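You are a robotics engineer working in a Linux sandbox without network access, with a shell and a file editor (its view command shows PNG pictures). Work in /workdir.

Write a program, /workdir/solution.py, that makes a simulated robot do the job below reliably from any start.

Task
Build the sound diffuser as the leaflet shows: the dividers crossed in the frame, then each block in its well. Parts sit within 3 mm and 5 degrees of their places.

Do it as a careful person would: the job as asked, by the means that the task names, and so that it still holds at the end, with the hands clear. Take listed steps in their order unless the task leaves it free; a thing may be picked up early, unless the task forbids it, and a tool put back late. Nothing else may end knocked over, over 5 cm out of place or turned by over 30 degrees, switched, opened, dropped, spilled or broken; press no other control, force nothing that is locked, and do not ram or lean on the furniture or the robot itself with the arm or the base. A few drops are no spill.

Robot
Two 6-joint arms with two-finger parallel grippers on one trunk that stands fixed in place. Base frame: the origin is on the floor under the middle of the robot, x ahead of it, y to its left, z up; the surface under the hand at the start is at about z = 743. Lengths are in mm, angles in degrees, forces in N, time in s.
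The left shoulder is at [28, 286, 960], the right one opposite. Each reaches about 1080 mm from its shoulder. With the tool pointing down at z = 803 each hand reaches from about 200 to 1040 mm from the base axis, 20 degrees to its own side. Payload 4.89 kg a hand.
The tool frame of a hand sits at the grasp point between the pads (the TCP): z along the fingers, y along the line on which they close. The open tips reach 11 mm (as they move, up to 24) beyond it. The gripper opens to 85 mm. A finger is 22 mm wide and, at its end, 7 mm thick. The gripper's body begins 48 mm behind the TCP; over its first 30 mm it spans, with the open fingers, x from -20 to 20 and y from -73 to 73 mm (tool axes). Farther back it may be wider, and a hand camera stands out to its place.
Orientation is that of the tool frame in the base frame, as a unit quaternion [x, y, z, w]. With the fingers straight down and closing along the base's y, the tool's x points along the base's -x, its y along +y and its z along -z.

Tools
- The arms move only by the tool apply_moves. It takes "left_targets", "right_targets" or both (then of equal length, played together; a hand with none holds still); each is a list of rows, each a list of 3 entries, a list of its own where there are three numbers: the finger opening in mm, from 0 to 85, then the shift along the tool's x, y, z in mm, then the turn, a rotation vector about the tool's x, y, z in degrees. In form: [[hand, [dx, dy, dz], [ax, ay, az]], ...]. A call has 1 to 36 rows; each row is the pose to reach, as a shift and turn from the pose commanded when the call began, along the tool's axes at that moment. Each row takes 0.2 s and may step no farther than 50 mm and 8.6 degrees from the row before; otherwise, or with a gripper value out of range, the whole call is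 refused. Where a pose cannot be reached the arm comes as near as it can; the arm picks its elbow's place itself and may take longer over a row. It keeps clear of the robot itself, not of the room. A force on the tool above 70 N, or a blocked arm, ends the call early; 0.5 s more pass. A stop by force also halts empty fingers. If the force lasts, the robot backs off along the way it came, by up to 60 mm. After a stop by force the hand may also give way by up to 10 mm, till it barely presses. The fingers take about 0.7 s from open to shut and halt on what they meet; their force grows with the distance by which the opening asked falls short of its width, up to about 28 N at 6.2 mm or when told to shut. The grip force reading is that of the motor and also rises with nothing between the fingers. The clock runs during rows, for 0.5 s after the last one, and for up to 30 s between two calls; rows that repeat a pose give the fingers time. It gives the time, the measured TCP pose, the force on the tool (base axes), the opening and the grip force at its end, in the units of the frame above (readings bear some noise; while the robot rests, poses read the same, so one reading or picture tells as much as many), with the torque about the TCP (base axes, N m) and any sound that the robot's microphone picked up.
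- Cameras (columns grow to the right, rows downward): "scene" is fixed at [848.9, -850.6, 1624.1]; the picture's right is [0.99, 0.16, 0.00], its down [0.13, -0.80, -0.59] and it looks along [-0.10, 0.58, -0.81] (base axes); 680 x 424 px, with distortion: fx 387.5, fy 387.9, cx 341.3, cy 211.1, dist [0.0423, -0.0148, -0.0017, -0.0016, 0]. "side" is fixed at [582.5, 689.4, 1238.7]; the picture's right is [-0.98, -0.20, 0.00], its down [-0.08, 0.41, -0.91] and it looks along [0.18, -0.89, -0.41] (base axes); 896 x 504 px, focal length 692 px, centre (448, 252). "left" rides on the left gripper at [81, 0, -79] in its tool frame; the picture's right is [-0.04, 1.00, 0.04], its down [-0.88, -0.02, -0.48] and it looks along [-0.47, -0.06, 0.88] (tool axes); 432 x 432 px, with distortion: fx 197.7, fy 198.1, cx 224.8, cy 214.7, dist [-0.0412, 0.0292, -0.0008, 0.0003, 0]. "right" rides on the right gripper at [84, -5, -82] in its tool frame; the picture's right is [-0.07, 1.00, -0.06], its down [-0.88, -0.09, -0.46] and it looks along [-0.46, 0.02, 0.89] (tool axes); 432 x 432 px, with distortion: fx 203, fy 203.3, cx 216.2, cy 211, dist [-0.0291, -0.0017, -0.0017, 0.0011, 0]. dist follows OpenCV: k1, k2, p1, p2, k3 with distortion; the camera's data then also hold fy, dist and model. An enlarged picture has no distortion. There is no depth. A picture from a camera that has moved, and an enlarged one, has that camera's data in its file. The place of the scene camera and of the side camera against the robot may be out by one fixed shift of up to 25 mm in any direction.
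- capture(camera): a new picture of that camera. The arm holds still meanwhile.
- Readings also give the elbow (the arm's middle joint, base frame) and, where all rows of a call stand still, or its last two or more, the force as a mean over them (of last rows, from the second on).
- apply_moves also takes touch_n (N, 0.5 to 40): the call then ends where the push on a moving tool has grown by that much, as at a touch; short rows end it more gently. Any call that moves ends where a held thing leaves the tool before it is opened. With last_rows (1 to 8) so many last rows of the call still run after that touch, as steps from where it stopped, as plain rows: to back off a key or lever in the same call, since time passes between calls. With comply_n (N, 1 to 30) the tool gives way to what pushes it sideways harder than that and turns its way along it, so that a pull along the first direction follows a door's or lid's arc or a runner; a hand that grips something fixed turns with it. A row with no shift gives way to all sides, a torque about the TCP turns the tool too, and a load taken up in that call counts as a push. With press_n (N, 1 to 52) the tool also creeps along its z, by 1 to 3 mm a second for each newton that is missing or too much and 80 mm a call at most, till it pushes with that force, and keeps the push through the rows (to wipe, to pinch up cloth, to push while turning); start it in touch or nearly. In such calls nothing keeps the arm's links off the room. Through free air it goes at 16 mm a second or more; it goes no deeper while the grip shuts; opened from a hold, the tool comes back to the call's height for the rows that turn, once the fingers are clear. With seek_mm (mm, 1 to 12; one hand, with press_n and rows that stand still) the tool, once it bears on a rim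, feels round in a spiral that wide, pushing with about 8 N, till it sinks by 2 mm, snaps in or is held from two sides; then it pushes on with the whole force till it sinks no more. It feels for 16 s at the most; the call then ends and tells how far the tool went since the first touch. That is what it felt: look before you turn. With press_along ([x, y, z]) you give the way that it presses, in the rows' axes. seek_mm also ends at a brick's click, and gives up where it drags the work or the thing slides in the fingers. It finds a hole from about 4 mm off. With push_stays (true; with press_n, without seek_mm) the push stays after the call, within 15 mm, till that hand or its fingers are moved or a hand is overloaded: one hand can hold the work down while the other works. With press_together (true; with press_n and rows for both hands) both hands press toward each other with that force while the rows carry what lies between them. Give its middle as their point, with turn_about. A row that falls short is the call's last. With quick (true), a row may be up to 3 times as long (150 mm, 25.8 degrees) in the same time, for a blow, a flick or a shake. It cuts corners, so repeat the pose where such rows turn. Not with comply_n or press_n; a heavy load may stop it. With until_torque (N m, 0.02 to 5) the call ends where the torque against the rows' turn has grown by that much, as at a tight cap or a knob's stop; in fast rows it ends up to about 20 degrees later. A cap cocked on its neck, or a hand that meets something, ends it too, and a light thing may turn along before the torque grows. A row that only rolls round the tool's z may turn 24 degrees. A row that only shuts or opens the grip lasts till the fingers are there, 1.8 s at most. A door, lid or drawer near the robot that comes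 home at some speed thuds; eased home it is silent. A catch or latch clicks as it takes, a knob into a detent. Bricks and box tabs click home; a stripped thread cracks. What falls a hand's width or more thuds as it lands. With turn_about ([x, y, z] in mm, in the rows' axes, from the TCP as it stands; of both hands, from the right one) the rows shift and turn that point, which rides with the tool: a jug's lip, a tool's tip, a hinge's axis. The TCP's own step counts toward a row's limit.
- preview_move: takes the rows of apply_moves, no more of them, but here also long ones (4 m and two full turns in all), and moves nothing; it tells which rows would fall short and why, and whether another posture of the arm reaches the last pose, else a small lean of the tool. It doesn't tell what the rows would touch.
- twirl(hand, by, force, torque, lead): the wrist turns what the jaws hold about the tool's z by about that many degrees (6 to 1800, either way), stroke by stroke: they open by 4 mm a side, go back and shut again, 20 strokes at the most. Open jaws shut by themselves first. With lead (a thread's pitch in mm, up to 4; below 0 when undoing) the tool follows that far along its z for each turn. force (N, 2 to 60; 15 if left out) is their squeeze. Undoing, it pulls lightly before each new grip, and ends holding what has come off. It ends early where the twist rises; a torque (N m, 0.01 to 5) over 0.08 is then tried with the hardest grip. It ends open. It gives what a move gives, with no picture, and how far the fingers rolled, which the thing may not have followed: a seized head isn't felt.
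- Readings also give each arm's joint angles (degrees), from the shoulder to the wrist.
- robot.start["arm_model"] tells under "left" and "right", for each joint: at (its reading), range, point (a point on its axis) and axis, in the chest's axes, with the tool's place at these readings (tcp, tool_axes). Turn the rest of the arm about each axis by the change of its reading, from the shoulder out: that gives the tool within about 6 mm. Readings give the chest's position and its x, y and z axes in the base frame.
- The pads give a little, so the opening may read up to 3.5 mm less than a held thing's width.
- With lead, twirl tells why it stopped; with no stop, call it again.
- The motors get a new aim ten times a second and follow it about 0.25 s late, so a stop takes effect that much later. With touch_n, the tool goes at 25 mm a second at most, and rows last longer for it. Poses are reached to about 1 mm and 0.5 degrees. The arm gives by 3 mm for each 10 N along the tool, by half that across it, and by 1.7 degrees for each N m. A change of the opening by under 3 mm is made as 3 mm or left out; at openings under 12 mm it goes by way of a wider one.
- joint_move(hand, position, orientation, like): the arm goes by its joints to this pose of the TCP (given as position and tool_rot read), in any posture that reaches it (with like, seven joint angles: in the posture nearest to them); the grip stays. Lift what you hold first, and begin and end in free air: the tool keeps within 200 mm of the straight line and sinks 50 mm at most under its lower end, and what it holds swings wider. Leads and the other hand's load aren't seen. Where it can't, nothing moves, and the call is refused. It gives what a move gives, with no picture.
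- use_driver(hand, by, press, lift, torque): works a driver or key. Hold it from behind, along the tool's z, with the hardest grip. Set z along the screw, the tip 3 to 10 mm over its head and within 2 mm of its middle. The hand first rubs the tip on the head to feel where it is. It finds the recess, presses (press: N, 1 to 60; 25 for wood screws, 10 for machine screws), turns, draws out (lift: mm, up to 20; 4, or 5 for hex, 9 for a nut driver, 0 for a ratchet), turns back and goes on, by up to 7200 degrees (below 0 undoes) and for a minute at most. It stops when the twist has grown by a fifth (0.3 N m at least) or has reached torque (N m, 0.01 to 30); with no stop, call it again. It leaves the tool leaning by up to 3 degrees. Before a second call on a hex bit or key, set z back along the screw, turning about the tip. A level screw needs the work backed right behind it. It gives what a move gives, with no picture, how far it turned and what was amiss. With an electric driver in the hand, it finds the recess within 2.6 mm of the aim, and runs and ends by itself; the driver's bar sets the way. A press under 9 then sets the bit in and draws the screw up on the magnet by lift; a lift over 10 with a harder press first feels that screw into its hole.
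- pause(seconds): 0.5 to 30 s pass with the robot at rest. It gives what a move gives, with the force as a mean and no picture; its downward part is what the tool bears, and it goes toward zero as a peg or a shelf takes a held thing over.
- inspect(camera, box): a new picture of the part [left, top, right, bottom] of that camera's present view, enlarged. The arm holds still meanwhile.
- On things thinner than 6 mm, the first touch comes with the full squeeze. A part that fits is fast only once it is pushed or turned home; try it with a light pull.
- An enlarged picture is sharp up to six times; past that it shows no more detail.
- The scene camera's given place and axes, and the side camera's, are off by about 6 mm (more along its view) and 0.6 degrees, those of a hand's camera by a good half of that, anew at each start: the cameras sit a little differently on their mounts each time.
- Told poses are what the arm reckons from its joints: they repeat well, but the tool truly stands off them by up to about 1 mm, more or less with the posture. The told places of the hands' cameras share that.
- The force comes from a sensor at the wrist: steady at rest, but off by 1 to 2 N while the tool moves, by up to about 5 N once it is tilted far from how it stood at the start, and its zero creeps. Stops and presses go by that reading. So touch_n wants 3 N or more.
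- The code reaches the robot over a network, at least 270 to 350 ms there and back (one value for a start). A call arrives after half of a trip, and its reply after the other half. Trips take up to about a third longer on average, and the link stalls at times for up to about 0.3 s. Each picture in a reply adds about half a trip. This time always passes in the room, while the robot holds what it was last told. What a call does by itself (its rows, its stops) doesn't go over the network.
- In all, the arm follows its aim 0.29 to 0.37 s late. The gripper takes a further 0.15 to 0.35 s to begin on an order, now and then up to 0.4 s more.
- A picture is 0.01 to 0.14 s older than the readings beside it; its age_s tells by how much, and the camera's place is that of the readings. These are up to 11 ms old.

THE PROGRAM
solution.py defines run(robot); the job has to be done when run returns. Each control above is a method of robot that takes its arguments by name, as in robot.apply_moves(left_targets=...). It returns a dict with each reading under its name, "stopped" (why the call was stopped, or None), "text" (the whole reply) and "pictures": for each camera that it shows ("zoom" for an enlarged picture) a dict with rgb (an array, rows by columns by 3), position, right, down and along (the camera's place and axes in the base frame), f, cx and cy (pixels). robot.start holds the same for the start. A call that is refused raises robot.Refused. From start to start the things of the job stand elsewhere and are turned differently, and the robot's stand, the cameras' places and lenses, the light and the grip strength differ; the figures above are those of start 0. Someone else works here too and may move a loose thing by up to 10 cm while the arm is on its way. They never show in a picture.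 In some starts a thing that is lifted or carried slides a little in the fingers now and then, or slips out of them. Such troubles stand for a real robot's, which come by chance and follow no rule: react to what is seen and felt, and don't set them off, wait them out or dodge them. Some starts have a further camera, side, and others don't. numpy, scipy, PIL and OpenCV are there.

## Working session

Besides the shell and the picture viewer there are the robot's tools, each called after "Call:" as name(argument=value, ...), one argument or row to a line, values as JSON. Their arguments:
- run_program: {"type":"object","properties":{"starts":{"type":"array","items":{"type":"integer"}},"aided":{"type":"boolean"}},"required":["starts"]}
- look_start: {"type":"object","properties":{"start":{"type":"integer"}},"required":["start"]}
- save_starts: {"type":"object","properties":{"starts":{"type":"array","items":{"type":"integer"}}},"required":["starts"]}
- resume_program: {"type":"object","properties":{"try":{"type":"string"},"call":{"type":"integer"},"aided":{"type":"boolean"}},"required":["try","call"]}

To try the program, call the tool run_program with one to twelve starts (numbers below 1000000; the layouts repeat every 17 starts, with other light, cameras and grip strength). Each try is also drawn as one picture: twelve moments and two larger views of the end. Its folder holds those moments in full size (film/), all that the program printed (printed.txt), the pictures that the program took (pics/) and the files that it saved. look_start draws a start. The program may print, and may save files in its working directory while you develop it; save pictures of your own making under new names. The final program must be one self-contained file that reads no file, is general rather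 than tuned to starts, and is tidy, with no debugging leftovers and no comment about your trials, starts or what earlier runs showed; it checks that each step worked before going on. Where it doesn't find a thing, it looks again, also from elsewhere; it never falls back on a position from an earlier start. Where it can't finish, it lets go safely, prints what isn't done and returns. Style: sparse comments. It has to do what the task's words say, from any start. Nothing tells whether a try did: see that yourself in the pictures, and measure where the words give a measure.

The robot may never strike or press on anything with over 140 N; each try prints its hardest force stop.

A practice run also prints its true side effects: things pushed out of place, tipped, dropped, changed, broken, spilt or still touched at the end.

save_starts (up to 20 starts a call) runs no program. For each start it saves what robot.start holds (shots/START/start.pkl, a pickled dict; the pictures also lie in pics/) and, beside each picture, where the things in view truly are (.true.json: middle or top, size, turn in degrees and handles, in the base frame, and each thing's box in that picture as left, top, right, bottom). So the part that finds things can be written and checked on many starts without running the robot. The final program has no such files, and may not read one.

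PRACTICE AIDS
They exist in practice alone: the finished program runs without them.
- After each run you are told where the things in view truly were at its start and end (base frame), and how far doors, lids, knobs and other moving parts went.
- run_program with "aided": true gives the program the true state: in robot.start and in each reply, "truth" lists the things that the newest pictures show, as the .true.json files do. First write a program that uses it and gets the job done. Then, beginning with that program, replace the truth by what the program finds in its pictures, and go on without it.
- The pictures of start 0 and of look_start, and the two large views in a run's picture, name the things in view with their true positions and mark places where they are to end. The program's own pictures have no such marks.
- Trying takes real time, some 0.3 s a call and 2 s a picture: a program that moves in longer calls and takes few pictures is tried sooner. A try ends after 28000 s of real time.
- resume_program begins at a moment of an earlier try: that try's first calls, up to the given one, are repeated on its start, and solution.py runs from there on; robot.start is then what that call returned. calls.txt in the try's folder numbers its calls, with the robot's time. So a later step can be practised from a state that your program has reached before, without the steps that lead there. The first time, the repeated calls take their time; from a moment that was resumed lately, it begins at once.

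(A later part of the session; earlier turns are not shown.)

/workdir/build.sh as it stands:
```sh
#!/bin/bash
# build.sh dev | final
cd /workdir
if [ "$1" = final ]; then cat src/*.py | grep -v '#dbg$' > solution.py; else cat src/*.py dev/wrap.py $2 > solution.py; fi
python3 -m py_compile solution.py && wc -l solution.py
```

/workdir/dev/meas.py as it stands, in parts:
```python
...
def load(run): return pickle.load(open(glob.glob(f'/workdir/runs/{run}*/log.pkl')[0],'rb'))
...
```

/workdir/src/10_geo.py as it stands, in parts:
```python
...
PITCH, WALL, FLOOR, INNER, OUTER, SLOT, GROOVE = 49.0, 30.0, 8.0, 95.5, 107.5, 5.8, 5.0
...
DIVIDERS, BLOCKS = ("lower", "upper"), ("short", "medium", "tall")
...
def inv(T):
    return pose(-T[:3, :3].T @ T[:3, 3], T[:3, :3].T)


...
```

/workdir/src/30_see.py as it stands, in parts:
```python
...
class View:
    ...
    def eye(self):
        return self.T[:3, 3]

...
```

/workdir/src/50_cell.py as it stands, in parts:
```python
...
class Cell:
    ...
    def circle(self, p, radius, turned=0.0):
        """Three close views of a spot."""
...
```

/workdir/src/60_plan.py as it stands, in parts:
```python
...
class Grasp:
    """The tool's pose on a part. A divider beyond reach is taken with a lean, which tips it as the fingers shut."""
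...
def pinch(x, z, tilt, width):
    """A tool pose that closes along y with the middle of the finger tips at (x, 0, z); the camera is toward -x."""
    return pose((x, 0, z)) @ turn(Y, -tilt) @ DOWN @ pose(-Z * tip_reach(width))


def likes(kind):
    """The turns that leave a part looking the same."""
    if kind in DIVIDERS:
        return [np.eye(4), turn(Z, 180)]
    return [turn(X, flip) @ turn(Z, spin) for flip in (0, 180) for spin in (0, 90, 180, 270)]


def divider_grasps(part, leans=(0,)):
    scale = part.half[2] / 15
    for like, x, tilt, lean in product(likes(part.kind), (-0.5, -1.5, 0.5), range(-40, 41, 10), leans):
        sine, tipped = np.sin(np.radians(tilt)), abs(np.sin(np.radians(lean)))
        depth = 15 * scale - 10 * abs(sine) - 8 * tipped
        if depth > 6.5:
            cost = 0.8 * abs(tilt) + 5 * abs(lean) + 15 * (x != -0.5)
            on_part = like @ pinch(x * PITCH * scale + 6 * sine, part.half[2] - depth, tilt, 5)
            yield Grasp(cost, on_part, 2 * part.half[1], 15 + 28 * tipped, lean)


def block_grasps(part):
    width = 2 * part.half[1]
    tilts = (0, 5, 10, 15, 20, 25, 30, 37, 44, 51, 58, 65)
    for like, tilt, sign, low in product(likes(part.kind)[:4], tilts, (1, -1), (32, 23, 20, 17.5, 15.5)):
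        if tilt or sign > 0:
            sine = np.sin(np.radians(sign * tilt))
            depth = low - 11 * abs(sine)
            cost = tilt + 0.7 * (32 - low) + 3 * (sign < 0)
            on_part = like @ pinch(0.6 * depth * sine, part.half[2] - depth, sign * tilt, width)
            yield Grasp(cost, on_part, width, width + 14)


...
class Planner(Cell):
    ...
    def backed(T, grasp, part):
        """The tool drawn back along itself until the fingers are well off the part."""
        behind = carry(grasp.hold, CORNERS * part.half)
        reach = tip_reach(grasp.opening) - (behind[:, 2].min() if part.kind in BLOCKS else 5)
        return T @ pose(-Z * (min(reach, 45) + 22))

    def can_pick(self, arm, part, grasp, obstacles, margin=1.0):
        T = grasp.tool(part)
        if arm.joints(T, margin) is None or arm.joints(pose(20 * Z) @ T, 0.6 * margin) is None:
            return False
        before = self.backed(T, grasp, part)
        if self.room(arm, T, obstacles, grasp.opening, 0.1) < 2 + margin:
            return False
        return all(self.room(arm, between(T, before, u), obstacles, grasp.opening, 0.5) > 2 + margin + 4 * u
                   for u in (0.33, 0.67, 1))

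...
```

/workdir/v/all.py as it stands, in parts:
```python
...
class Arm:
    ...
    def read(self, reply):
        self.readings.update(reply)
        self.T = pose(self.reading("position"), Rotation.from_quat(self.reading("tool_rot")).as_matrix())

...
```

View /workdir/v/a.png

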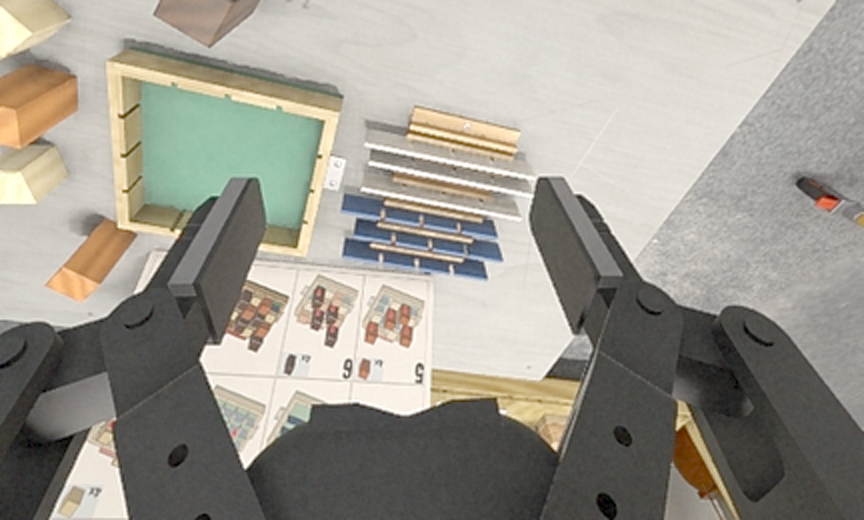

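```bash
cd /workdir && python3 - <<'E'
import re
p='src/60_plan.py';s=open(p).read()
old=s[s.index("def divider_grasps"):s.index("def block_grasps")]
new='''def divider_grasps(part, leans=(0,)):
    scale = part.half[2] / 15
    for like, x, tilt, lean in product(likes(part.kind), (-0.5, -1.5, 0.5), range(-40, 41, 10), leans):
        sine, tipped = np.sin(np.radians(tilt)), abs(np.sin(np.radians(lean)))
        for extra, low, opening in ((0, 15 * scale, 16), (5, 15 * scale, 11), (25, 7, 11))[:1 if lean else 3]:
            depth = low - 10 * abs(sine) - 8 * tipped
            if depth > 6.5:
                cost = extra + 0.8 * abs(tilt) + 5 * abs(lean) + 20 * (lean != 0) + 15 * (x != -0.5)
                on_part = like @ pinch(x * PITCH * scale + 6 * sine, part.half[2] - depth, tilt, 5)
                yield Grasp(cost, on_part, 2 * part.half[1], opening + 28 * tipped, lean)


'''
s=s.replace(old,new)
s=s.replace('''grasp.opening, 0.1) < 2 + margin:''','''grasp.opening, 0.1) < least:''')
s=s.replace('''grasp.opening, 0.5) > 2 + margin + 4 * u
                   for u in (0.33, 0.67, 1))''','''grasp.opening, 0.5) > least + 4 * u * u
                   for u in (0.33, 0.67, 1))''')
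s=s.replace('''        before = self.backed(T, grasp, part)
        if self.room''','''        before, least = self.backed(T, grasp, part), 2 + margin if part.kind in BLOCKS else 0.7 * margin
        if self.room''')
open(p,'w').write(s)
E
python3 dev/t_plan.py && ./build.sh dev
```

```text
13 lL0 lL0 lL0 uL0 uL0 uL0 sL0 sR0 sL-10 sR-44v sL0 mL0 mL0 mR-15 mL-20 tL0 tL0 4s
14 lL0 lL0 lL0 uL0 uL0 uL0 sL0 sR0 sR0 sR0 mL0 mR0 mL-20 mR-25 tR-5 tR0 5s
16 lL0 lL0 lL-10/9 uL0 uL0 uL0 sR0 sL0 sR0 sR-10 mR0 mL0 mL0 mR0 tR0 tR-5 5s
17 lR-10 lR-20 lR-40/9>-20 uR-10 uR-30/3 uR-30/-15 sR0 sR0 sR0 sR-5 mR0 mR0 mR0 mR0 tR0 tR0 6s
3 lR0 lR-10 lR-20 uR0 uR0 uL0 sR0 sR0 sR0 sR0 mR0 mR0 mR0 mR0 tR0 tR0 4s
5 lL0 lL0 lL0 uL0 uL0 uL0 sL-5 sR0 sL-10 sR-20 mL0 mL0 mR-5 mR-5 tL0 tL-44v tL0 4s
8 lL0 lL0 lL0 uL0 uL0 uL0 sL0 sL0 sR0 sR-20 mL0 mR0 mR0 mL-10 tL-5 tL-25 5s
9 lR0 lR0 lL-10 uR0 uR0 uR0 sR0 sR0 sR0 sR0 mR0 mR0 mR0 mR-25 tR0 tR0 4s
1481 solution.py
```

Call:
run_program(
  starts=[1,4],
  aided=true,
)

```text
start 1: the program ran to its end; ended at 325 s after 149 calls; force stops 0; side effects: none; picture: runs/008_start1/film.png
truly, at the start (base frame, mm): upper divider middle [736.0, 327.0, 756.0], turned -91.0 degrees; upper divider middle [786.0, 319.0, 756.0], turned -93.0 degrees; upper divider middle [824.0, 309.0, 756.0], turned -93.0 degrees; lower divider middle [862.0, 315.0, 756.0], turned -93.0 degrees; lower divider middle [900.0, 314.0, 756.0], turned -93.0 degrees; lower divider middle [921.0, 307.0, 756.0], turned -93.0 degrees; short block middle [853.0, -177.0, 760.0], turned -27.0 degrees; short block middle [873.0, -106.0, 760.0], turned 161.0 degrees; short block middle [807.0, -334.0, 760.0], turned -53.0 degrees; short block middle [668.0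, -115.0, 760.0], turned -5.0 degrees; medium block middle [741.0, -423.0, 772.0], turned -28.0 degrees; medium block middle [932.0, -328.0, 772.0], turned 44.0 degrees; medium block middle [646.0, -360.0, 772.0], turned 36.0 degrees; medium block middle [749.0, -199.0, 772.0], turned 116.0 degrees; tall block middle [580.0, -97.0, 784.0], turned 43.0 degrees; tall block middle [1087.0, -343.0, 784.0], turned -26.0 degrees
truly, at the end (base frame, mm): upper divider middle [736.0, 327.0, 756.0], turned -91.0 degrees; upper divider middle [786.0, 319.0, 756.0], turned -93.0 degrees; upper divider middle [824.0, 309.0, 756.0], turned -93.0 degrees; lower divider middle [862.0, 315.0, 756.0], turned -93.0 degrees; lower divider middle [900.0, 314.0, 756.0], turned -93.0 degrees; lower divider middle [921.0, 307.0, 756.0], turned -93.0 degrees; short block middle [853.0, -177.0, 760.0], turned -27.0 degrees; short block middle [873.0, -106.0, 760.0], turned 161.0 degrees; short block middle [807.0, -334.0, 760.0], turned -53.0 degrees; short block middle [668.0, -115.0, 760.0], turned -5.0 degrees; medium block middle [741.0, -423.0, 772.0], turned -28.0 degrees; medium block middle [932.0, -328.0, 772.0], turned 44.0 degrees; medium block middle [646.0, -360.0, 772.0], turned 36.0 degrees; medium block middle [749.0, -199.0, 772.0], turned 116.0 degrees; tall block middle [580.0, -97.0, 784.0], turned 43.0 degrees; tall block middle [1087.0, -343.0, 784.0], turned -26.0 degrees
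~~~~~~^^
  File "solution.py", line 1420, in build
    self.survey()
    ~~~~~~~~~~~^^
  File "solution.py", line 1041, in survey
    self.find_parts(views)
    ~~~~~~~~~~~~~~~^^^^^^^
  File "solution.py", line 1031, in find_parts
    raise Trouble(f"not all of the {kind} parts were found")
<run_path>.Trouble: not all of the short parts were found

cpu 28 seated 0

start 4: the program ran to its end; ended at 898 s after 587 calls; force stops 0; side effects: none; picture: runs/008_start4/film.png
truly, at the start (base frame, mm): upper divider middle [752.0, 257.0, 766.0], turned -97.0 degrees; upper divider middle [787.0, 252.0, 766.0], turned -97.0 degrees; upper divider middle [893.0, 239.0, 766.0], turned -97.0 degrees; lower divider middle [858.0, 243.0, 766.0], turned -97.0 degrees; lower divider middle [822.0, 248.0, 766.0], turned -97.0 degrees; lower divider middle [942.0, 229.0, 766.0], turned -98.0 degrees; short block middle [695.0, -349.0, 770.0], turned 74.0 degrees; short block middle [529.0, -350.0, 770.0], turned -19.0 degrees; short block middle [826.0, -239.0, 770.0], turned -142.0 degrees; short block middle [842.0, -394.0, 770.0], turned 17.0 degrees; medium block middle [509.0, -264.0, 782.0], turned 49.0 degrees; medium block middle [567.0, -222.0, 782.0], turned -8.0 degrees; medium block middle [959.0, -312.0, 782.0], turned -35.0 degrees; medium block middle [656.0, -215.0, 782.0], turned 11.0 degrees; tall block middle [916.0, -481.0, 793.0], turned -82.0 degrees; tall block middle [744.0, -278.0, 793.0], turned 172.0 degrees
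truly, at the end (base frame, mm): upper divider middle [796.0, -67.0, 769.0], turned 173.0 degrees; upper divider middle [802.0, -22.0, 769.0], turned -7.0 degrees; upper divider middle [808.0, 23.0, 769.0], turned 173.0 degrees; lower divider middle [802.0, -22.0, 769.0], turned -97.0 degrees; lower divider middle [847.0, -28.0, 769.0], turned -97.0 degrees; lower divider middle [756.0, -16.0, 769.0], turned -97.0 degrees; short block middle [731.0, -36.0, 778.0], turned 172.0 degrees; short block middle [815.0, -92.0, 778.0], turned -7.0 degrees; short block middle [872.0, -8.0, 778.0], turned 173.0 degrees; short block middle [788.0, 48.0, 778.0], turned -7.0 degrees; medium block middle [737.0, 10.0, 790.0], turned 173.0 degrees; medium block middle [833.0, 43.0, 790.0], turned -7.0 degrees; medium block middle [776.0, -41.0, 790.0], turned -7.0 degrees; medium block middle [860.0, -98.0, 790.0], turned -7.0 degrees; tall block middle [879.0, 37.0, 802.0], turned -97.0 degrees; tall block middle [725.0, -81.0, 802.0], turned 173.0 degrees
cpu 42 seated 18
```

```bash
cd /workdir && cat runs/008_start1/notes.txt | cut -c1-200 | head -60; echo; cut -c1-170 runs/008_start4/notes.txt | head -150
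```

```text
   7.6 c5 p1 cal left 0.94
  13.2 c8 p2 cal left 0.94
  18.5 c11 p3 cal left 0.92
  24.8 c14 p4 cal left 0.99
  32.9 c17 p5 cal left 0.98
  57.1 c29 p10 cal right 0.97
  62.7 c32 p11 cal right 0.93
  68.1 c35 p12 cal right 0.96
  74.2 c38 p13 cal right 0.99
  82.4 c41 p14 cal right 0.97
  96.7 c49 p18 frame [824.97  46.57 773.24   0.     0.    -2.7 ] 0.99 735.48 [-1.   -1.16  5.4  -0.14 -0.34 -0.01] [-1.5   2.06 -2.02 -0.2   0.28  0.15]
  96.7 c49 p18 leaflet [187.     0.     0.     0.     0.25   0.  ]
 100.2 c52 p20 plan [  71.  -163.5    0. ] 83.5 tsm..mtsst.mm.st
 100.2 c52 p20 gather tall [0.85 0.85 0.9  0.9  0.5  0.44 0.37]
 100.2 c52 p20 gather medium [0.83 0.85 0.85 0.22 0.9  0.19 0.24]
 100.2 c52 p20 gather short [0.32 0.27 0.38 0.72 0.47 0.4  0.35]
 100.2 c52 p20 gather lower [0.9  0.84 0.85]
 100.2 c52 p20 gather upper [0.97 0.96 0.86 0.93 0.59 0.56 0.6 ]
 117.6 c53 p20 short [ 0.82  3.02  0.5   0.17 -0.56  0.19] force: 0.0
right_joint angles: [-23.6, -14.9, 0.0, 116.7, 102.3, 89.9, -34.8]
right_elbow: [-37.0, -370.1, 1371.0]
right joints allow a turn about the tool's z of: [210.0, -140.0]
chest position: [-0.1, -0.1, 959.9]
chest axes: [[1.0, -0.0001, 0.0001], [0.0001, 1.0, -0.0001], [-0.0001, 0.0001, 1.0]]
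 129.6 c59 p23 gather short []
 142.2 c65 p26 gather short [0.34 0.25 0.51]
 154.3 c71 p29 gather short []
 169.9 c78 p32 gather short []
 181.5 c84 p35 gather short [0.3]
 190.7 c86 p35 short [-0.8  -2.69  0.17  0.16  0.01  0.31] ap: 85.3
right_gripper_force: 0.0
right_joint angles: [-24.0, -14.8, 0.0, 116.5, 102.0, 89.8, -99.0]
right_elbow: [-36.2, -369.9, 1371.0]
left joints allow a turn about the tool's z of: [110.0, -230.0]
chest position: [0.0, -0.1, 959.9]
chest axes: [[1.0, 0.0, 0.0], [0.0, 1.0, 0.0], [0.0, 0.0, 1.0]]
 197.9 c91 p38 gather short [0.32 0.33]
 210.0 c97 p41 gather short [0.31 0.28]
 225.4 c104 p44 gather short [0.4]
 237.4 c110 p47 gather short [0.34 0.41 0.31]
 254.1 c117 p50 gather short [0.38 0.36 0.37 0.44 0.31 0.3 ]
 266.4 c123 p53 gather short [0.32 0.27]
 276.6 c125 p53 short [-0.06 -0.35  2.64  0.5   0.07 -0.11] er_gap: 85.3
right_gripper_force: 0.2
right_joint angles: [-7.8, 66.8, 0.0, 19.4, 95.7, 89.9, 58.4]
right_elbow: [448.1, -466.0, 1128.0]
right joints allow a turn about the tool's z of: [110.0, -230.0]
chest position: [0.0, -0.1, 959.9]
chest axes: [[1.0, 0.0, 0.0], [0.0, 1.0, 0.0], [0.0, 0.0, 1.0]]
 283.9 c130 p56 gather short [0.46]
 295.6 c136 p59 gather short [0.37 0.38]
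 312.7 c143 p62 gather short [0.37 0.27]
 324.3 c149 p65 gather short [0.37 0.34 0.38]
 324.3 c149 p65 Traceback (most recent call last):
  File "solution.py", line 1472, in run
    _run(Wrap(robot))
    ~~~~^^^^^^^^^^^^^
  File "solution.py", line 1436, in run
    job.build()
    ~~~~~~~~~^^

   8.6 c5 p1 cal right 0.93
  14.0 c8 p2 cal right 0.92
  19.3 c11 p3 cal right 0.93
  25.7 c14 p4 cal right 0.97
  33.8 c17 p5 cal right 0.96
  52.3 c26 p9 short [-0.13  0.77  2.    0.07 -0.35  0.21] 2
right_gripper_force: 0.0
right_joint angles: [-24.0, -14.6, 0.0, 116.6, 102.1, 89.7, -83.8]
right_elbow: [-34.9, -369.9, 1370.8]
right joints allow a turn about the tool's z of: [250.0, -90.0]
chest position: [-0.2, 0.1, 960.0]
chest axes: [[1.0, -0.0001, 0.0], [0.0001, 1.0, 0.0], [0.0, 0.0, 1.0]]
  58.8 c29 p10 cal left 0.97
  64.5 c32 p11 cal left 0.96
  69.8 c35 p12 cal left 0.93
  76.2 c38 p13 cal left 0.98
  84.3 c41 p14 cal left 0.98
  98.5 c49 p18 frame [801.13 -21.36 782.54   0.     0.    -7.1 ] 0.93 747.11 [-3.21 -1.09  7.31 -0.12  0.04  0.1 ] [-2.45  2.45 -1.21  0.23 -0.2   0.07]
  98.5 c49 p18 leaflet [144.   0.   0.   0.   0.  -4.]
 106.9 c53 p20 plan [  71. -127.    0.] 80.5 tsm..mtsst.mm.st
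 106.9 c53 p20 gather tall [0.88 0.91 0.9  0.37 0.89 0.53 0.55]
 106.9 c53 p20 gather medium [0.87 0.81 0.91 0.86 0.33 0.42 0.33]
 106.9 c53 p20 gather short [0.83 0.8  0.78 0.85 0.32 0.46 0.49]
 106.9 c53 p20 gather lower [0.79 0.85 0.82]
 106.9 c53 p20 gather upper [0.95 0.96 0.94 0.9  0.86 0.48 1.  ]
 124.0 c54 p20 short [ 0.8   0.81  1.9  -0.11 -0.12  0.04] ripper_force: 0.0
right_joint angles: [-23.9, -14.6, 0.0, 116.6, 102.0, 89.8, -31.4]
right_elbow: [-34.9, -369.9, 1371.1]
right joints allow a turn about the tool's z of: [200.0, -140.0]
chest position: [-0.0, -0.0, 960.0]
chest axes: [[1.0, -0.0001, -0.0001], [0.0001, 1.0, 0.0], [0.0001, 0.0, 1.0]]
 127.8 c55 p20 short [-2.35 -0.6   0.09  0.    0.   -0.03] 2
right_gripper_force: 0.1
right_joint angles: [-23.8, -14.6, 0.0, 116.5, 101.9, 89.9, -31.3]
right_elbow: [-34.9, -369.9, 1371.1]
left joints allow a turn about the tool's z of: [80.0, -270.0]
chest position: [-0.1, -0.0, 960.0]
chest axes: [[1.0, -0.0001, 0.0], [0.0001, 1.0, 0.0], [0.0, 0.0, 1.0]]
 127.8 c56 p21 pick lower left [822.14 248.09 765.63] share 0.89 moved [ 0.08 -0.22 -0.21 -0.    0.    0.04] lean 0 cost 0.0
 132.6 c58 p21  down None [ 0.34  0.36  0.56 -0.01 -0.16  0.01] [0.2 0.  0.5] [  1.1  50.9   0.   69.3 120.2  89.9 -96. ]
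 136.2 c60 p21  shut 4.8 40.4 [-0.66  0.    0.46] [-0.02 -0.01 -0.01] [ 0.32  0.26  0.46 -0.01 -0.16  0.1 ]
 138.4 c61 p21  lifted None 4.8 [-0.2  0.  -0.5] [-0.01 -0.04  0.02]
 138.4 c62 p22  hold 0.99 [-0.44 -0.04 -0.83 -0.02 -0.28 -0.04] gap 4.8
 142.2 c64 p23  hold 1.00 [ 0.02  0.02  0.04 -0.06  0.11 -0.03] gap 4.8
 142.2 c65 p24  frame 0.97 [ 0.34 -0.04 -0.45 -0.01  0.01 -0.02]
 144.9 c67 p25  hold 1.00 [ 0.02 -0.   -0.04 -0.05  0.   -0.03] gap 4.8
 144.9 c68 p26  frame 0.97 [ 0.32 -0.19 -0.26 -0.02  0.01 -0.  ]
 144.9 c68 p26  miss [0.58 0.22 0.12] [-0.12 -0.05  0.02  0.05  0.06 -0.33]
 147.3 c70 p27  hold 1.00 [ 0.    0.01  0.02 -0.03  0.01 -0.01] gap 4.8
 147.3 c70 p27  miss [0.37 0.19 0.3 ] [-0.13 -0.14 -0.25  0.01  0.03  0.16]
 149.0 c72 p28  hold 1.00 [ 0.   -0.   -0.02 -0.02  0.    0.  ] gap 4.8
 149.0 c72 p28  miss [0.37 0.19 0.28] [-0.13 -0.14 -0.23 -0.01  0.03  0.15]
 150.8 c74 p29  hold 0.99 [-0.01 -0.01 -0.02 -0.01 -0.09  0.01] gap 4.8
 150.8 c74 p29  miss [0.52 0.77 0.87] [ 0.66  0.38  0.65 -0.03  0.13  0.14]
 152.6 c76 p30  hold 1.00 [ 0.01 -0.    0.02 -0.01  0.07 -0.  ] gap 4.8
 152.6 c76 p30  miss [0.83 0.44 1.37] [-0.27  0.16 -0.67 -0.16 -0.43 -0.36]
 158.0 c79 p30  probe [-0.07 -0.1   0.22] [0.07 0.06 0.  ] 5.5
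 158.0 c80 p31  hold 1.00 [ 0.01  0.01 -0.01  0.    0.01  0.01] gap 4.8
 158.0 c80 p31  miss [-0.2  -0.2  -5.03 -0.02  0.03  0.12]
 162.1 c81 p31  sunk None [-0.12  0.11  1.39] [-0.05 -0.02  0.02] left -0.4
 165.3 c84 p32  placed 0.79 [-0.12 -0.09  0.1  -0.06 -0.12  0.19]
 169.1 c86 p33 pick lower left [857.58 243.67 765.15] share 0.92 moved [-0.26  0.3   0.45  0.    0.    0.07] lean 0 cost 0.0
 173.9 c88 p33  down None [ 0.03  0.31  0.55  0.16 -0.01 -0.07] [-0.2  0.   1.1] [  1.4  55.6   0.   59.8 115.3  90.  -95.6]
 177.5 c90 p33  shut 4.8 40.9 [-0.29 -0.27  0.86] [-0.01 -0.08  0.02] [ 0.01  0.21  0.35 -0.26 -0.23 -0.07]
 179.4 c91 p33  lifted None 4.8 [-0.5 -0.4  0.4] [ 0.05 -0.09  0.01]
 179.4 c92 p34  hold 0.97 [ 0.04 -0.04 -0.21 -0.02 -0.18 -0.05] gap 4.8
 183.2 c94 p35  hold 1.00 [ 0.01  0.03  0.02 -0.04  0.07 -0.03] gap 4.8
 183.2 c95 p36  frame 0.99 [ 0.07 -0.11 -0.42 -0.    0.01 -0.02]
 186.0 c97 p37  hold 0.99 [ 0.02 -0.01 -0.   -0.04  0.03 -0.01] gap 4.8
 186.0 c98 p38  frame 1.00 [ 0.13 -0.21 -0.54 -0.    0.01 -0.01]
 186.0 c98 p38  miss [0.58 0.47 1.13] [ 0.39 -0.29 -0.53 -0.09 -0.37  0.13]
 188.3 c100 p39  hold 0.98 [ 0.01  0.   -0.   -0.03  0.02 -0.01] gap 4.8
 188.3 c100 p39  miss [0.22 0.75 0.33] [-0.69 -0.07 -0.16 -0.01  0.11  0.13]
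 190.1 c102 p40  hold 1.00 [ 0.    0.   -0.   -0.02  0.   -0.  ] gap 4.8
 190.1 c102 p40  miss [0.71 0.41 1.08] [ 0.31 -0.1   0.93 -0.04  0.09 -0.35]
 191.9 c104 p41  hold 0.99 [ 0.   -0.    0.01 -0.02  0.01  0.  ] gap 4.8
 191.9 c104 p41  miss [0.92 0.82 0.42] [ 0.68  0.76 -0.33 -0.04  0.05  0.15]
 193.8 c106 p42  hold 0.99 [-0.    0.   -0.02 -0.01 -0.03 -0.01] gap 4.8
 193.8 c106 p42  miss [0.42 0.75 0.42] [-0.7   0.05 -0.24 -0.06  0.11  0.17]
 199.2 c109 p42  probe [ 0.24 -0.15  0.31] [0.05 0.   0.04] 4.6
 199.2 c110 p43  hold 0.99 [-0.02 -0.03 -0.02 -0.02 -0.11  0.  ] gap 4.8
 199.2 c110 p43  miss [ 0.33  0.13 -5.1  -0.2  -0.29 -0.31]
 203.2 c111 p43  sunk None [-0.88  1.09  3.49] [-0.26  0.04  0.05] left 1.0
 206.7 c114 p44  placed 0.72 [ 0.01 -0.17  0.35 -0.29 -0.04 -0.15]
 210.8 c116 p45 pick lower left [942.09 230.   765.79] share 0.88 moved [-0.15 -0.1  -0.31  0.    0.    0.06] lean 0 cost 0.0
 215.5 c118 p45  down None [-0.08 -0.24  0.82 -0.25 -0.06  0.33] [-0.3  0.   0.6] [  2.1  71.6   0.   27.6  99.4  89.8 -96.5]
 219.0 c120 p45  shut 4.8 40.9 [-0.23  0.06  0.56] [ 0.   -0.06  0.03] [-0.16 -0.13  0.82  0.32 -0.02  0.33]
 220.9 c121 p45  lifted None 4.8 [-0.1 -0.4  0.2] [ 0.05 -0.01  0.02]
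 220.9 c122 p46  hold 0.98 [-0.18 -0.06 -0.78 -0.1  -0.3  -0.05] gap 4.8
 224.9 c124 p47  hold 0.98 [ 0.03  0.04 -0.02 -0.07  0.07 -0.03] gap 4.8
 224.9 c125 p48  frame 0.99 [ 0.21  0.19 -0.59 -0.    0.01 -0.01]
 227.6 c127 p49  hold 0.99 [ 0.02  0.    0.02 -0.04  0.03 -0.03] gap 4.8
 227.6 c128 p50  frame 0.99 [ 0.11  0.13 -0.43  0.    0.01 -0.  ]
 227.6 c128 p50  miss [0.3  0.43 0.41] [ 0.36  0.09  0.15 -0.16 -0.15  0.13]
 229.9 c130 p51  hold 0.99 [-0.   -0.   -0.03 -0.03 -0.02 -0.01] gap 4.8
 229.9 c130 p51  miss [0.31 0.42 0.42] [ 0.35  0.08  0.19 -0.19 -0.14  0.14]
 231.7 c132 p52  hold 1.00 [ 0.    0.01 -0.01 -0.    0.02 -0.01] gap 4.8
 231.7 c132 p52  miss [0.58 1.09 0.72] [-0.98 -0.38  0.38  0.44  0.2   0.13]
 233.5 c134 p53  hold 0.99 [-0.    0.    0.   -0.   -0.01  0.  ] gap 4.8
 233.5 c134 p53  miss [0.32 0.46 1.02] [ 0.39  0.1  -0.75 -0.19 -0.16  0.13]
 235.3 c136 p54  hold 0.99 [ 0.   -0.   -0.01 -0.   -0.01  0.  ] gap 4.8
 235.3 c136 p54  miss [0.51 0.23 0.32] [ 0.14  0.24  0.09 -0.19 -0.14  0.15]
 240.7 c139 p54  probe [-0.6  -0.16 -0.01] [ 0.07 -0.01  0.02] 5.8
 240.7 c140 p55  hold 0.99 [-0.01 -0.02  0.01  0.02 -0.01 -0.03] gap 4.8
 240.7 c140 p55  miss [ 0.06 -0.26 -5.18 -0.02  0.34 -0.27]
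 244.8 c141 p55  sunk None [-0.01 -0.5   2.  ] [ 0.03 -0.05 -0.01] left 0.1
 248.3 c144 p56  placed 0.88 [ 0.03 -0.48  0.16 -1.97  0.07 -0.24]
 252.1 c146 p57 pick upper left [786.98 252.01 764.85] share 0.90 moved [-1.56 -0.01 -0.1   0.   -0.   -0.01] lean 0 cost 0.0
 256.9 c148 p57  down None [ 0.27  0.05  0.49 -0.08  0.09 -0.03] [ 0.1 -0.1  0.8] [  1.   46.6   0.   77.9 124.6  90.1 -96.1]
 260.4 c150 p57  shut 4.8 40.2 [-0.06 -0.31  1.13] [ 0.06 -0.05  0.03] [ 0.27  0.05  0.39 -0.08  0.09 -0.03]
 262.4 c151 p57  lifted None 4.8 [-0.3  0.  -0.2] [ 0.   -0.05 -0.01]
 262.4 c152 p58  hold 0.98 [ 1.87 -0.13 -2.51 -0.05 -0.44 -0.06] gap 4.8
 267.1 c154 p59  hold 0.95 [-0.02  0.02  0.06 -0.04  0.07 -0.02] gap 4.8
 267.1 c155 p60  frame 0.99 [ 0.05 -0.11 -0.34  0.    0.01 -0.02]
 269.9 c157 p61  hold 0.98 [ 0.03 -0.01 -0.22 -0.05  0.02 -0.01] gap 4.8
 269.9 c158 p62  frame 0.99 [ 0.17  0.07 -0.31  0.    0.01 -0.02]
 269.9 c158 p62  miss [0.29 0.82 0.2 ] [-0.15 -0.34 -0.01  0.15 -0.11  0.29]
 272.2 c160 p63  hold 0.98 [ 0.    0.   -0.08 -0.04 -0.   -0.01] gap 4.8
 272.2 c160 p63  miss [0.17 0.31 0.19] [-0.14 -0.13  0.13 -0.23 -0.03 -0.09]
 274.0 c162 p64  hold 1.00 [-0.01  0.01  0.09 -0.02  0.01 -0.01] gap 4.8
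 274.0 c162 p64  miss [0.09 0.32 0.12] [-0.05 -0.13  0.04 -0.25 -0.04 -0.08]
 275.8 c164 p65  hold 0.99 [ 0.02 -0.01 -0.09 -0.01  0.02  0.  ] gap 4.8
 275.8 c164 p65  miss [0.43 1.39 0.7 ] [ 0.2   0.74 -0.41  0.24 -0.17  0.39]
 277.6 c166 p66  hold 0.99 [-0.01 -0.   -0.01 -0.01 -0.03  0.  ] gap 4.8
 277.6 c166 p66  miss [0.28 0.43 0.83] [ 0.18 -0.06  0.47 -0.01  0.22 -0.21]
 283.1 c169 p66  probe [-0.22 -0.11  0.42] [-0.01  0.    0.02] 6.3
 283.1 c170 p67  hold 0.99 [ 0.   -0.01 -0.09 -0.01 -0.02 -0.02] gap 4.8
 283.1 c170 p67  miss [ 0.15  0.05 -5.72 -0.03  0.24 -0.15]
 287.1 c171 p67  sunk None [-0.63 -0.72  4.04] [ 0.07  0.09 -0.01] left 1.0
 291.1 c174 p68  placed 0.98 [ 0.27  0.08  0.86  0.24 -0.28 -0.09]
 295.8 c176 p69 pick upper left [751.7  256.77 765.14] share 0.93 moved [-0.21  0.16  0.25 -0.    0.    0.1 ] lean 0 cost 0.0
 300.7 c178 p69  down None [-0.6  -0.02  0.24  0.09  0.08 -0.11] [-0.4 -0.4  1. ] [  4.2  43.    0.   84.7 127.7  89.9  87.2]
 304.0 c180 p69  shut 4.8 40.8 [-0.3  -0.49  0.84] [ 0.09 -0.09  0.02] [-0.6  -0.02  0.14  0.09  0.08 -0.11]
 305.9 c181 p69  lifted None 4.8 [-0.2 -0.1  0. ] [ 0.   -0.06  0.01]
 305.9 c182 p70  hold 0.99 [ 0.46 -0.08 -1.07 -0.05 -0.43 -0.06] gap 4.8
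 310.6 c184 p71  hold 1.00 [ 0.03  0.   -0.41 -0.07  0.01 -0.04] gap 4.8
 310.6 c185 p72  frame 0.97 [ 0.01 -0.05 -0.21 -0.    0.01 -0.05]
 313.5 c187 p73  hold 0.98 [ 0.   -0.01 -0.14 -0.05 -0.01 -0.02] gap 4.8
 313.5 c188 p74  frame 0.98 [-0.29  0.04 -0.58 -0.01  0.01 -0.05]
 313.5 c188 p74  miss [0.32 0.32 0.53] [ 0.26 -0.11  0.17  0.02 -0.22 -0.11]
 315.8 c190 p75  hold 0.99 [ 0.01 -0.01 -0.15 -0.04  0.   -0.01] gap 4.8
 315.8 c190 p75  miss [0.52 0.53 0.6 ] [ 0.47 -0.21  0.21  0.18  0.23 -0.13]
 317.6 c192 p76  hold 1.00 [-0.01  0.   -0.06 -0.03 -0.06  0.  ] gap 4.8
 317.6 c192 p76  miss [0.57 0.88 0.62] [-0.44  0.19  0.18  0.09 -0.27  0.38]
 319.4 c194 p77  hold 1.00 [ 0.03 -0.02  0.04 -0.01  0.08  0.01] gap 4.8
 319.4 c194 p77  miss [0.34 0.54 0.7 ] [ 0.29 -0.27 -0.24  0.22  0.28 -0.11]
 321.4 c196 p78  hold 0.99 [-0.01  0.    0.   -0.02 -0.06  0.  ] gap 4.8
 321.4 c196 p78  miss [0.31 1.15 0.48] [-0.33  0.89 -0.07  0.1  -0.25 -0.13]
 326.9 c199 p78  probe [ 0.61 -0.02  0.74] [0.01 0.11 0.  ] 5.1
 326.9 c200 p79  hold 0.99 [-0.02 -0.01 -0.12 -0.02 -0.03  0.  ] gap 4.8
```

View /workdir/runs/008_start4/film.png

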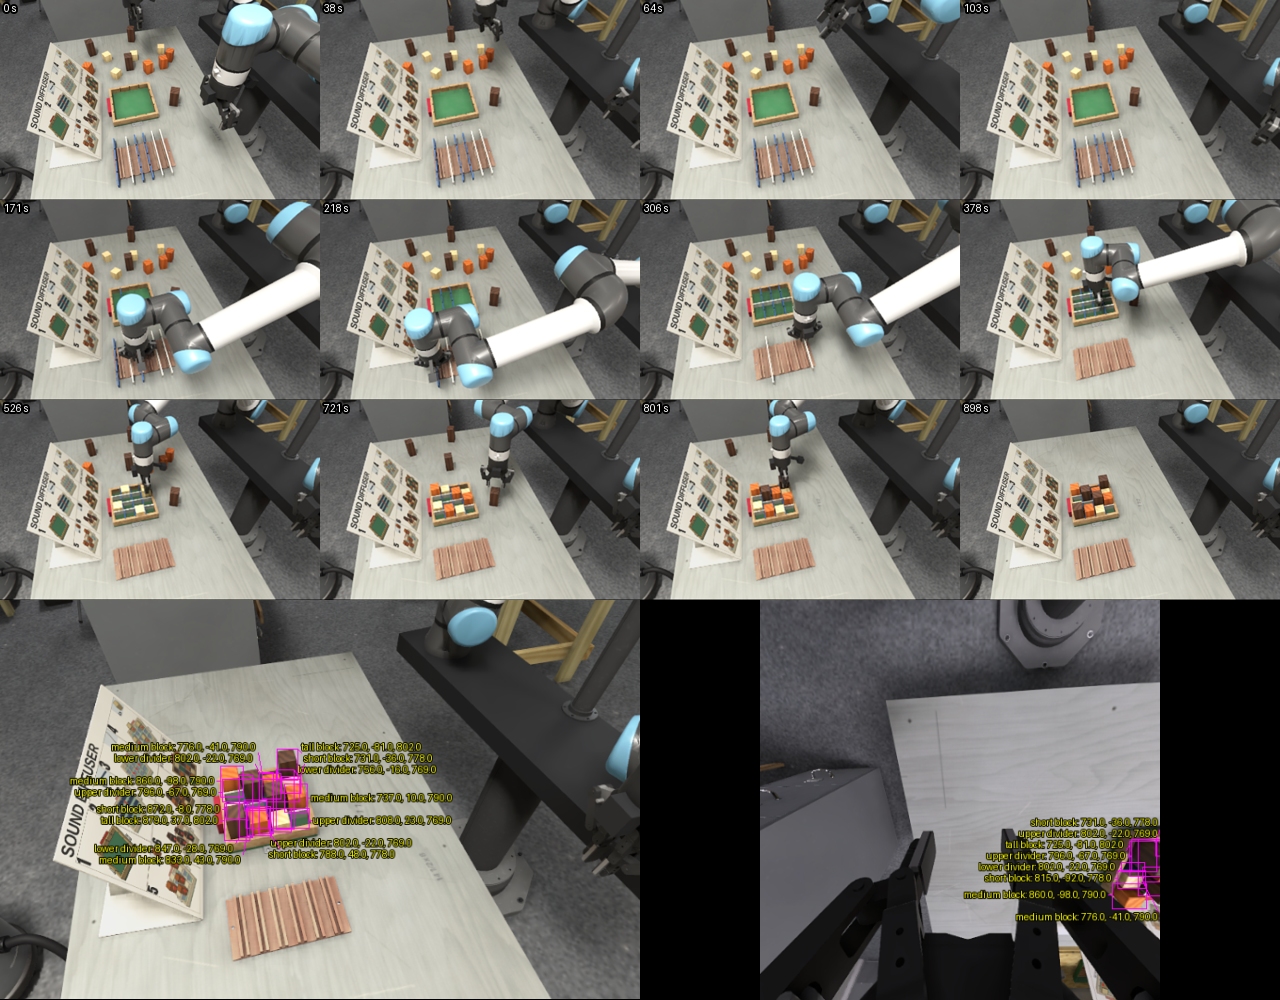

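```bash
cd /workdir && grep -E "placed|sunk|probe" runs/008_start4/notes.txt | cut -c1-120 | tail -42; cat > solution.py <<'E'
import numpy as np,pickle
from scipy.spatial.transform import Rotation as R
def run(robot):
    out=[]
    def mv(tag,d,w=(0,0,0),n=2):
        r=robot.apply_moves(left_targets=[[85,list(map(float,d)),list(map(float,w))]]*n)
        out.append((tag,d,w,r['left_position'],r['left_tool_rot'],r['left_joint angles']))
    for k in range(4): mv('go',(-40,-13.3,25.2),(0.3,0.4,8))
    for ax in range(3):
        e=np.eye(3)[ax]
        for k in range(14): mv('t%d+'%ax,0.2*e)
        for k in range(14): mv('t%d-'%ax,-0.2*e)
    for ax in (2,0):
        e=np.eye(3)[ax]
        for k in range(12): mv('r%d+'%ax,0*e,0.1*e)
        for k in range(12): mv('r%d-'%ax,0*e,-0.1*e)
    for k in range(12):
        mv('up',(0,0,-5));mv('dn',(0.1,0,5))
    pickle.dump(out,open('q.pkl','wb'))
E
```

```text
 326.9 c199 p78  probe [ 0.61 -0.02  0.74] [0.01 0.11 0.  ] 5.1
 330.9 c201 p79  sunk stopped in row 13 (left hand): the force on the tool changed by as much as was asked; the commande
 334.3 c204 p80  placed 0.99 [-0.22  0.24  1.08  1.77  0.02 -0.05]
 370.2 c229 p90  probe [ 0.24  0.   -0.17] [-0.08  0.03  0.03] 5.3
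 374.3 c231 p91  sunk None [0.3  0.16 5.36] [0.01 0.23 0.02] left 1.3
 377.9 c234 p92  placed 0.91 [ 0.04 -0.09  0.57 -0.    0.5  -0.19]
 418.5 c260 p102  probe [ 0.16 -0.25  0.17] [-0.01  0.05  0.02] 5.1
 422.5 c262 p103  sunk None [0.36 0.12 2.36] [-0.05  0.12  0.01] left 0.4
 425.9 c265 p104  placed 0.96 [ 0.22  0.11  0.35 -0.11 -0.03 -0.04]
 459.6 c290 p114  probe [-0.29 -0.06  0.06] [-0.03 -0.02  0.01] 5.3
 463.6 c292 p115  sunk None [0.4  0.31 2.76] [-0.05  0.02  0.02] left 0.3
 467.1 c295 p116  placed 0.98 [ 0.02  0.01  0.1   0.16 -0.06 -0.12]
 494.2 c311 p122  probe [0.36 0.62 0.2 ] [-0.08  0.01 -0.01] 5.0
 498.3 c313 p123  sunk None [0.52 0.46 2.24] [-0.04  0.02  0.01] left 0.7
 501.8 c316 p124  placed 0.93 [ 0.11 -0.26  0.3   0.13 -0.08  0.17]
 538.7 c341 p134  probe [-0.37  0.05  0.06] [ 0.   -0.08  0.01] 5.5
 542.7 c343 p135  sunk None [-0.47 -0.06  2.76] [-0.03 -0.03  0.  ] left 0.3
 546.4 c346 p136  placed 0.99 [-0.15 -0.24  0.14 -0.13 -0.02 -0.27]
 579.8 c371 p146  probe [0.39 0.07 0.77] [-0.06  0.07  0.  ] 5.4
 583.9 c373 p147  sunk None [ 0.68 -0.28  3.35] [-0.01  0.17  0.  ] left -0.1
 587.4 c376 p148  placed 0.98 [-0.27 -0.01  0.14 -0.06  0.01  0.44]
 622.9 c401 p158  probe [ 0.34 -0.38 -0.11] [ 0.04  0.02 -0.01] 5.4
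 626.8 c403 p159  sunk None [ 0.59 -0.16  0.97] [0.03 0.06 0.01] left -0.5
 630.4 c406 p160  placed 0.97 [ 0.09 -0.14 -0.   -0.05 -0.03  0.21]
 666.4 c431 p170  probe [-0.04  0.89  0.66] [-0.11  0.07  0.02] 5.2
 670.4 c433 p171  sunk None [0.01 1.48 3.12] [-0.22  0.03  0.01] left 0.1
 673.9 c436 p172  placed 0.99 [ 0.59  0.21  0.05 -0.12 -0.01 -0.06]
 710.7 c461 p182  probe [-0.01 -0.33  0.61] [0.01 0.03 0.01] 5.7
 714.7 c463 p183  sunk None [-0.45 -0.31  0.65] [ 0.04 -0.02  0.01] left -0.2
 718.2 c466 p184  placed 0.98 [-0.31 -0.56  0.22 -0.13 -0.03 -0.02]
 753.1 c491 p194  probe [ 0.61 -0.53  0.63] [0.09 0.09 0.01] 5.9
 757.1 c493 p195  sunk None [ 0.17 -0.14  1.18] [0.   0.01 0.02] left -0.5
 760.4 c496 p196  placed 1.00 [ 0.17 -0.73 -0.14 -0.1   0.03 -0.2 ]
 794.7 c521 p206  probe [ 0.37 -0.1  -0.16] [0.06 0.07 0.  ] 5.6
 798.6 c523 p207  sunk None [ 0.2  -0.36  3.37] [0.08 0.07 0.02] left 0.4
 802.1 c526 p208  placed 0.98 [ 0.06  0.19  0.06 -0.06  0.02  0.33]
 839.7 c551 p218  probe [0.61 0.31 0.64] [-0.04  0.09  0.  ] 5.8
 843.8 c553 p219  sunk None [-0.06  0.53  1.02] [-0.04  0.02  0.01] left -0.9
 847.2 c556 p220  placed 0.96 [ 0.47 -0.33  0.04  0.11 -0.05  0.13]
 885.3 c581 p230  probe [-0.28  0.44  0.24] [-0.07 -0.04  0.  ] 5.3
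 889.3 c583 p231  sunk None [0.08 1.31 2.95] [-0.17  0.02 -0.02] left 0.7
 892.9 c586 p232  placed 0.97 [ 0.25 -0.34  0.39 -0.08  0.01 -0.02]
```

Call:
run_program(
  starts=[4],
  aided=true,
)

```text
start 4: the program ran to its end; ended at 214 s after 160 calls; force stops 0; side effects: none; picture: runs/009_start4/film.png
truly, at the start (base frame, mm): upper divider middle [752.0, 257.0, 766.0], turned -97.0 degrees; upper divider middle [787.0, 252.0, 766.0], turned -97.0 degrees; upper divider middle [893.0, 239.0, 766.0], turned -97.0 degrees; lower divider middle [858.0, 243.0, 766.0], turned -97.0 degrees; lower divider middle [822.0, 248.0, 766.0], turned -97.0 degrees; lower divider middle [942.0, 229.0, 766.0], turned -98.0 degrees; short block middle [695.0, -349.0, 770.0], turned 74.0 degrees; short block middle [529.0, -350.0, 770.0], turned -19.0 degrees; short block middle [826.0, -239.0, 770.0], turned -142.0 degrees; short block middle [842.0, -394.0, 770.0], turned 17.0 degrees; medium block middle [509.0, -264.0, 782.0], turned 49.0 degrees; medium block middle [567.0, -222.0, 782.0], turned -8.0 degrees; medium block middle [959.0, -312.0, 782.0], turned -35.0 degrees; medium block middle [656.0, -215.0, 782.0], turned 11.0 degrees; tall block middle [916.0, -481.0, 793.0], turned -82.0 degrees; tall block middle [744.0, -278.0, 793.0], turned 172.0 degrees
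truly, at the end (base frame, mm): upper divider middle [752.0, 257.0, 766.0], turned -97.0 degrees; upper divider middle [787.0, 252.0, 766.0], turned -97.0 degrees; upper divider middle [893.0, 239.0, 766.0], turned -97.0 degrees; lower divider middle [858.0, 243.0, 766.0], turned -97.0 degrees; lower divider middle [822.0, 248.0, 766.0], turned -97.0 degrees; lower divider middle [942.0, 229.0, 766.0], turned -98.0 degrees; short block middle [695.0, -349.0, 770.0], turned 74.0 degrees; short block middle [529.0, -350.0, 770.0], turned -19.0 degrees; short block middle [826.0, -239.0, 770.0], turned -142.0 degrees; short block middle [842.0, -394.0, 770.0], turned 17.0 degrees; medium block middle [509.0, -264.0, 782.0], turned 49.0 degrees; medium block middle [567.0, -222.0, 782.0], turned -8.0 degrees; medium block middle [959.0, -312.0, 782.0], turned -35.0 degrees; medium block middle [656.0, -215.0, 782.0], turned 11.0 degrees; tall block middle [916.0, -481.0, 793.0], turned -82.0 degrees; tall block middle [744.0, -278.0, 793.0], turned 172.0 degrees
```

```bash
cd /workdir && python3 - <<'E'
import pickle,numpy as np,cv2
from scipy.spatial.transform import Rotation as R
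o=pickle.load(open('runs/009_start4/q.pkl','rb'))[3:]
P=np.array([x[3] for x in o]);Q=R.from_quat([x[4] for x in o]);R0=Q[0].as_matrix()
cmd=np.cumsum([np.r_[x[1],x[2]] for x in o],0);cmd-=cmd[0]
cmd=np.c_[cmd[:,:3]@R0.T,cmd[:,3:]@R0.T]
m=np.c_[P-P[0],(Q*Q[0].inv()).as_rotvec(degrees=True)]
im=np.full((900,1300,3),255,np.uint8)
for k in range(6):
    sc=22 if k<3 else 50
    for i in range(len(o)):
        cv2.circle(im,(10+i*8,int(75+150*k-sc*cmd[i,k])),2,(0,0,255),-1);cv2.circle(im,(10+i*8,int(75+150*k-sc*m[i,k])),2,(0,0,0),-1)
    cv2.line(im,(0,150*k),(1300,150*k),(200,200,200))
cv2.imwrite('v/a.png',im);print(P[:30].tolist())
E
```

```text
[[778.5, 235.1, 935.9], [778.7, 234.8, 936.0], [778.7, 234.8, 936.0], [778.7, 234.8, 936.0], [778.4, 236.2, 935.8], [778.4, 236.2, 935.8], [778.4, 236.2, 935.8], [778.4, 236.2, 935.8], [778.4, 236.2, 935.8], [777.5, 236.7, 935.9], [777.5, 236.7, 935.8], [777.5, 236.7, 935.8], [777.5, 236.7, 935.8], [777.5, 236.7, 935.8], [776.5, 237.1, 936.2], [776.5, 237.0, 936.2], [777.2, 236.4, 936.0], [777.2, 236.5, 936.0], [777.2, 236.5, 936.0], [777.2, 236.5, 936.0], [777.2, 236.5, 936.0], [778.4, 236.1, 935.8], [778.4, 236.1, 935.8], [778.4, 236.1, 935.8], [778.4, 236.1, 935.8], [778.4, 236.1, 935.8], [778.8, 234.9, 935.9], [778.8, 234.9, 935.9], [778.8, 234.9, 935.9], [778.8, 234.9, 935.9]]
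```

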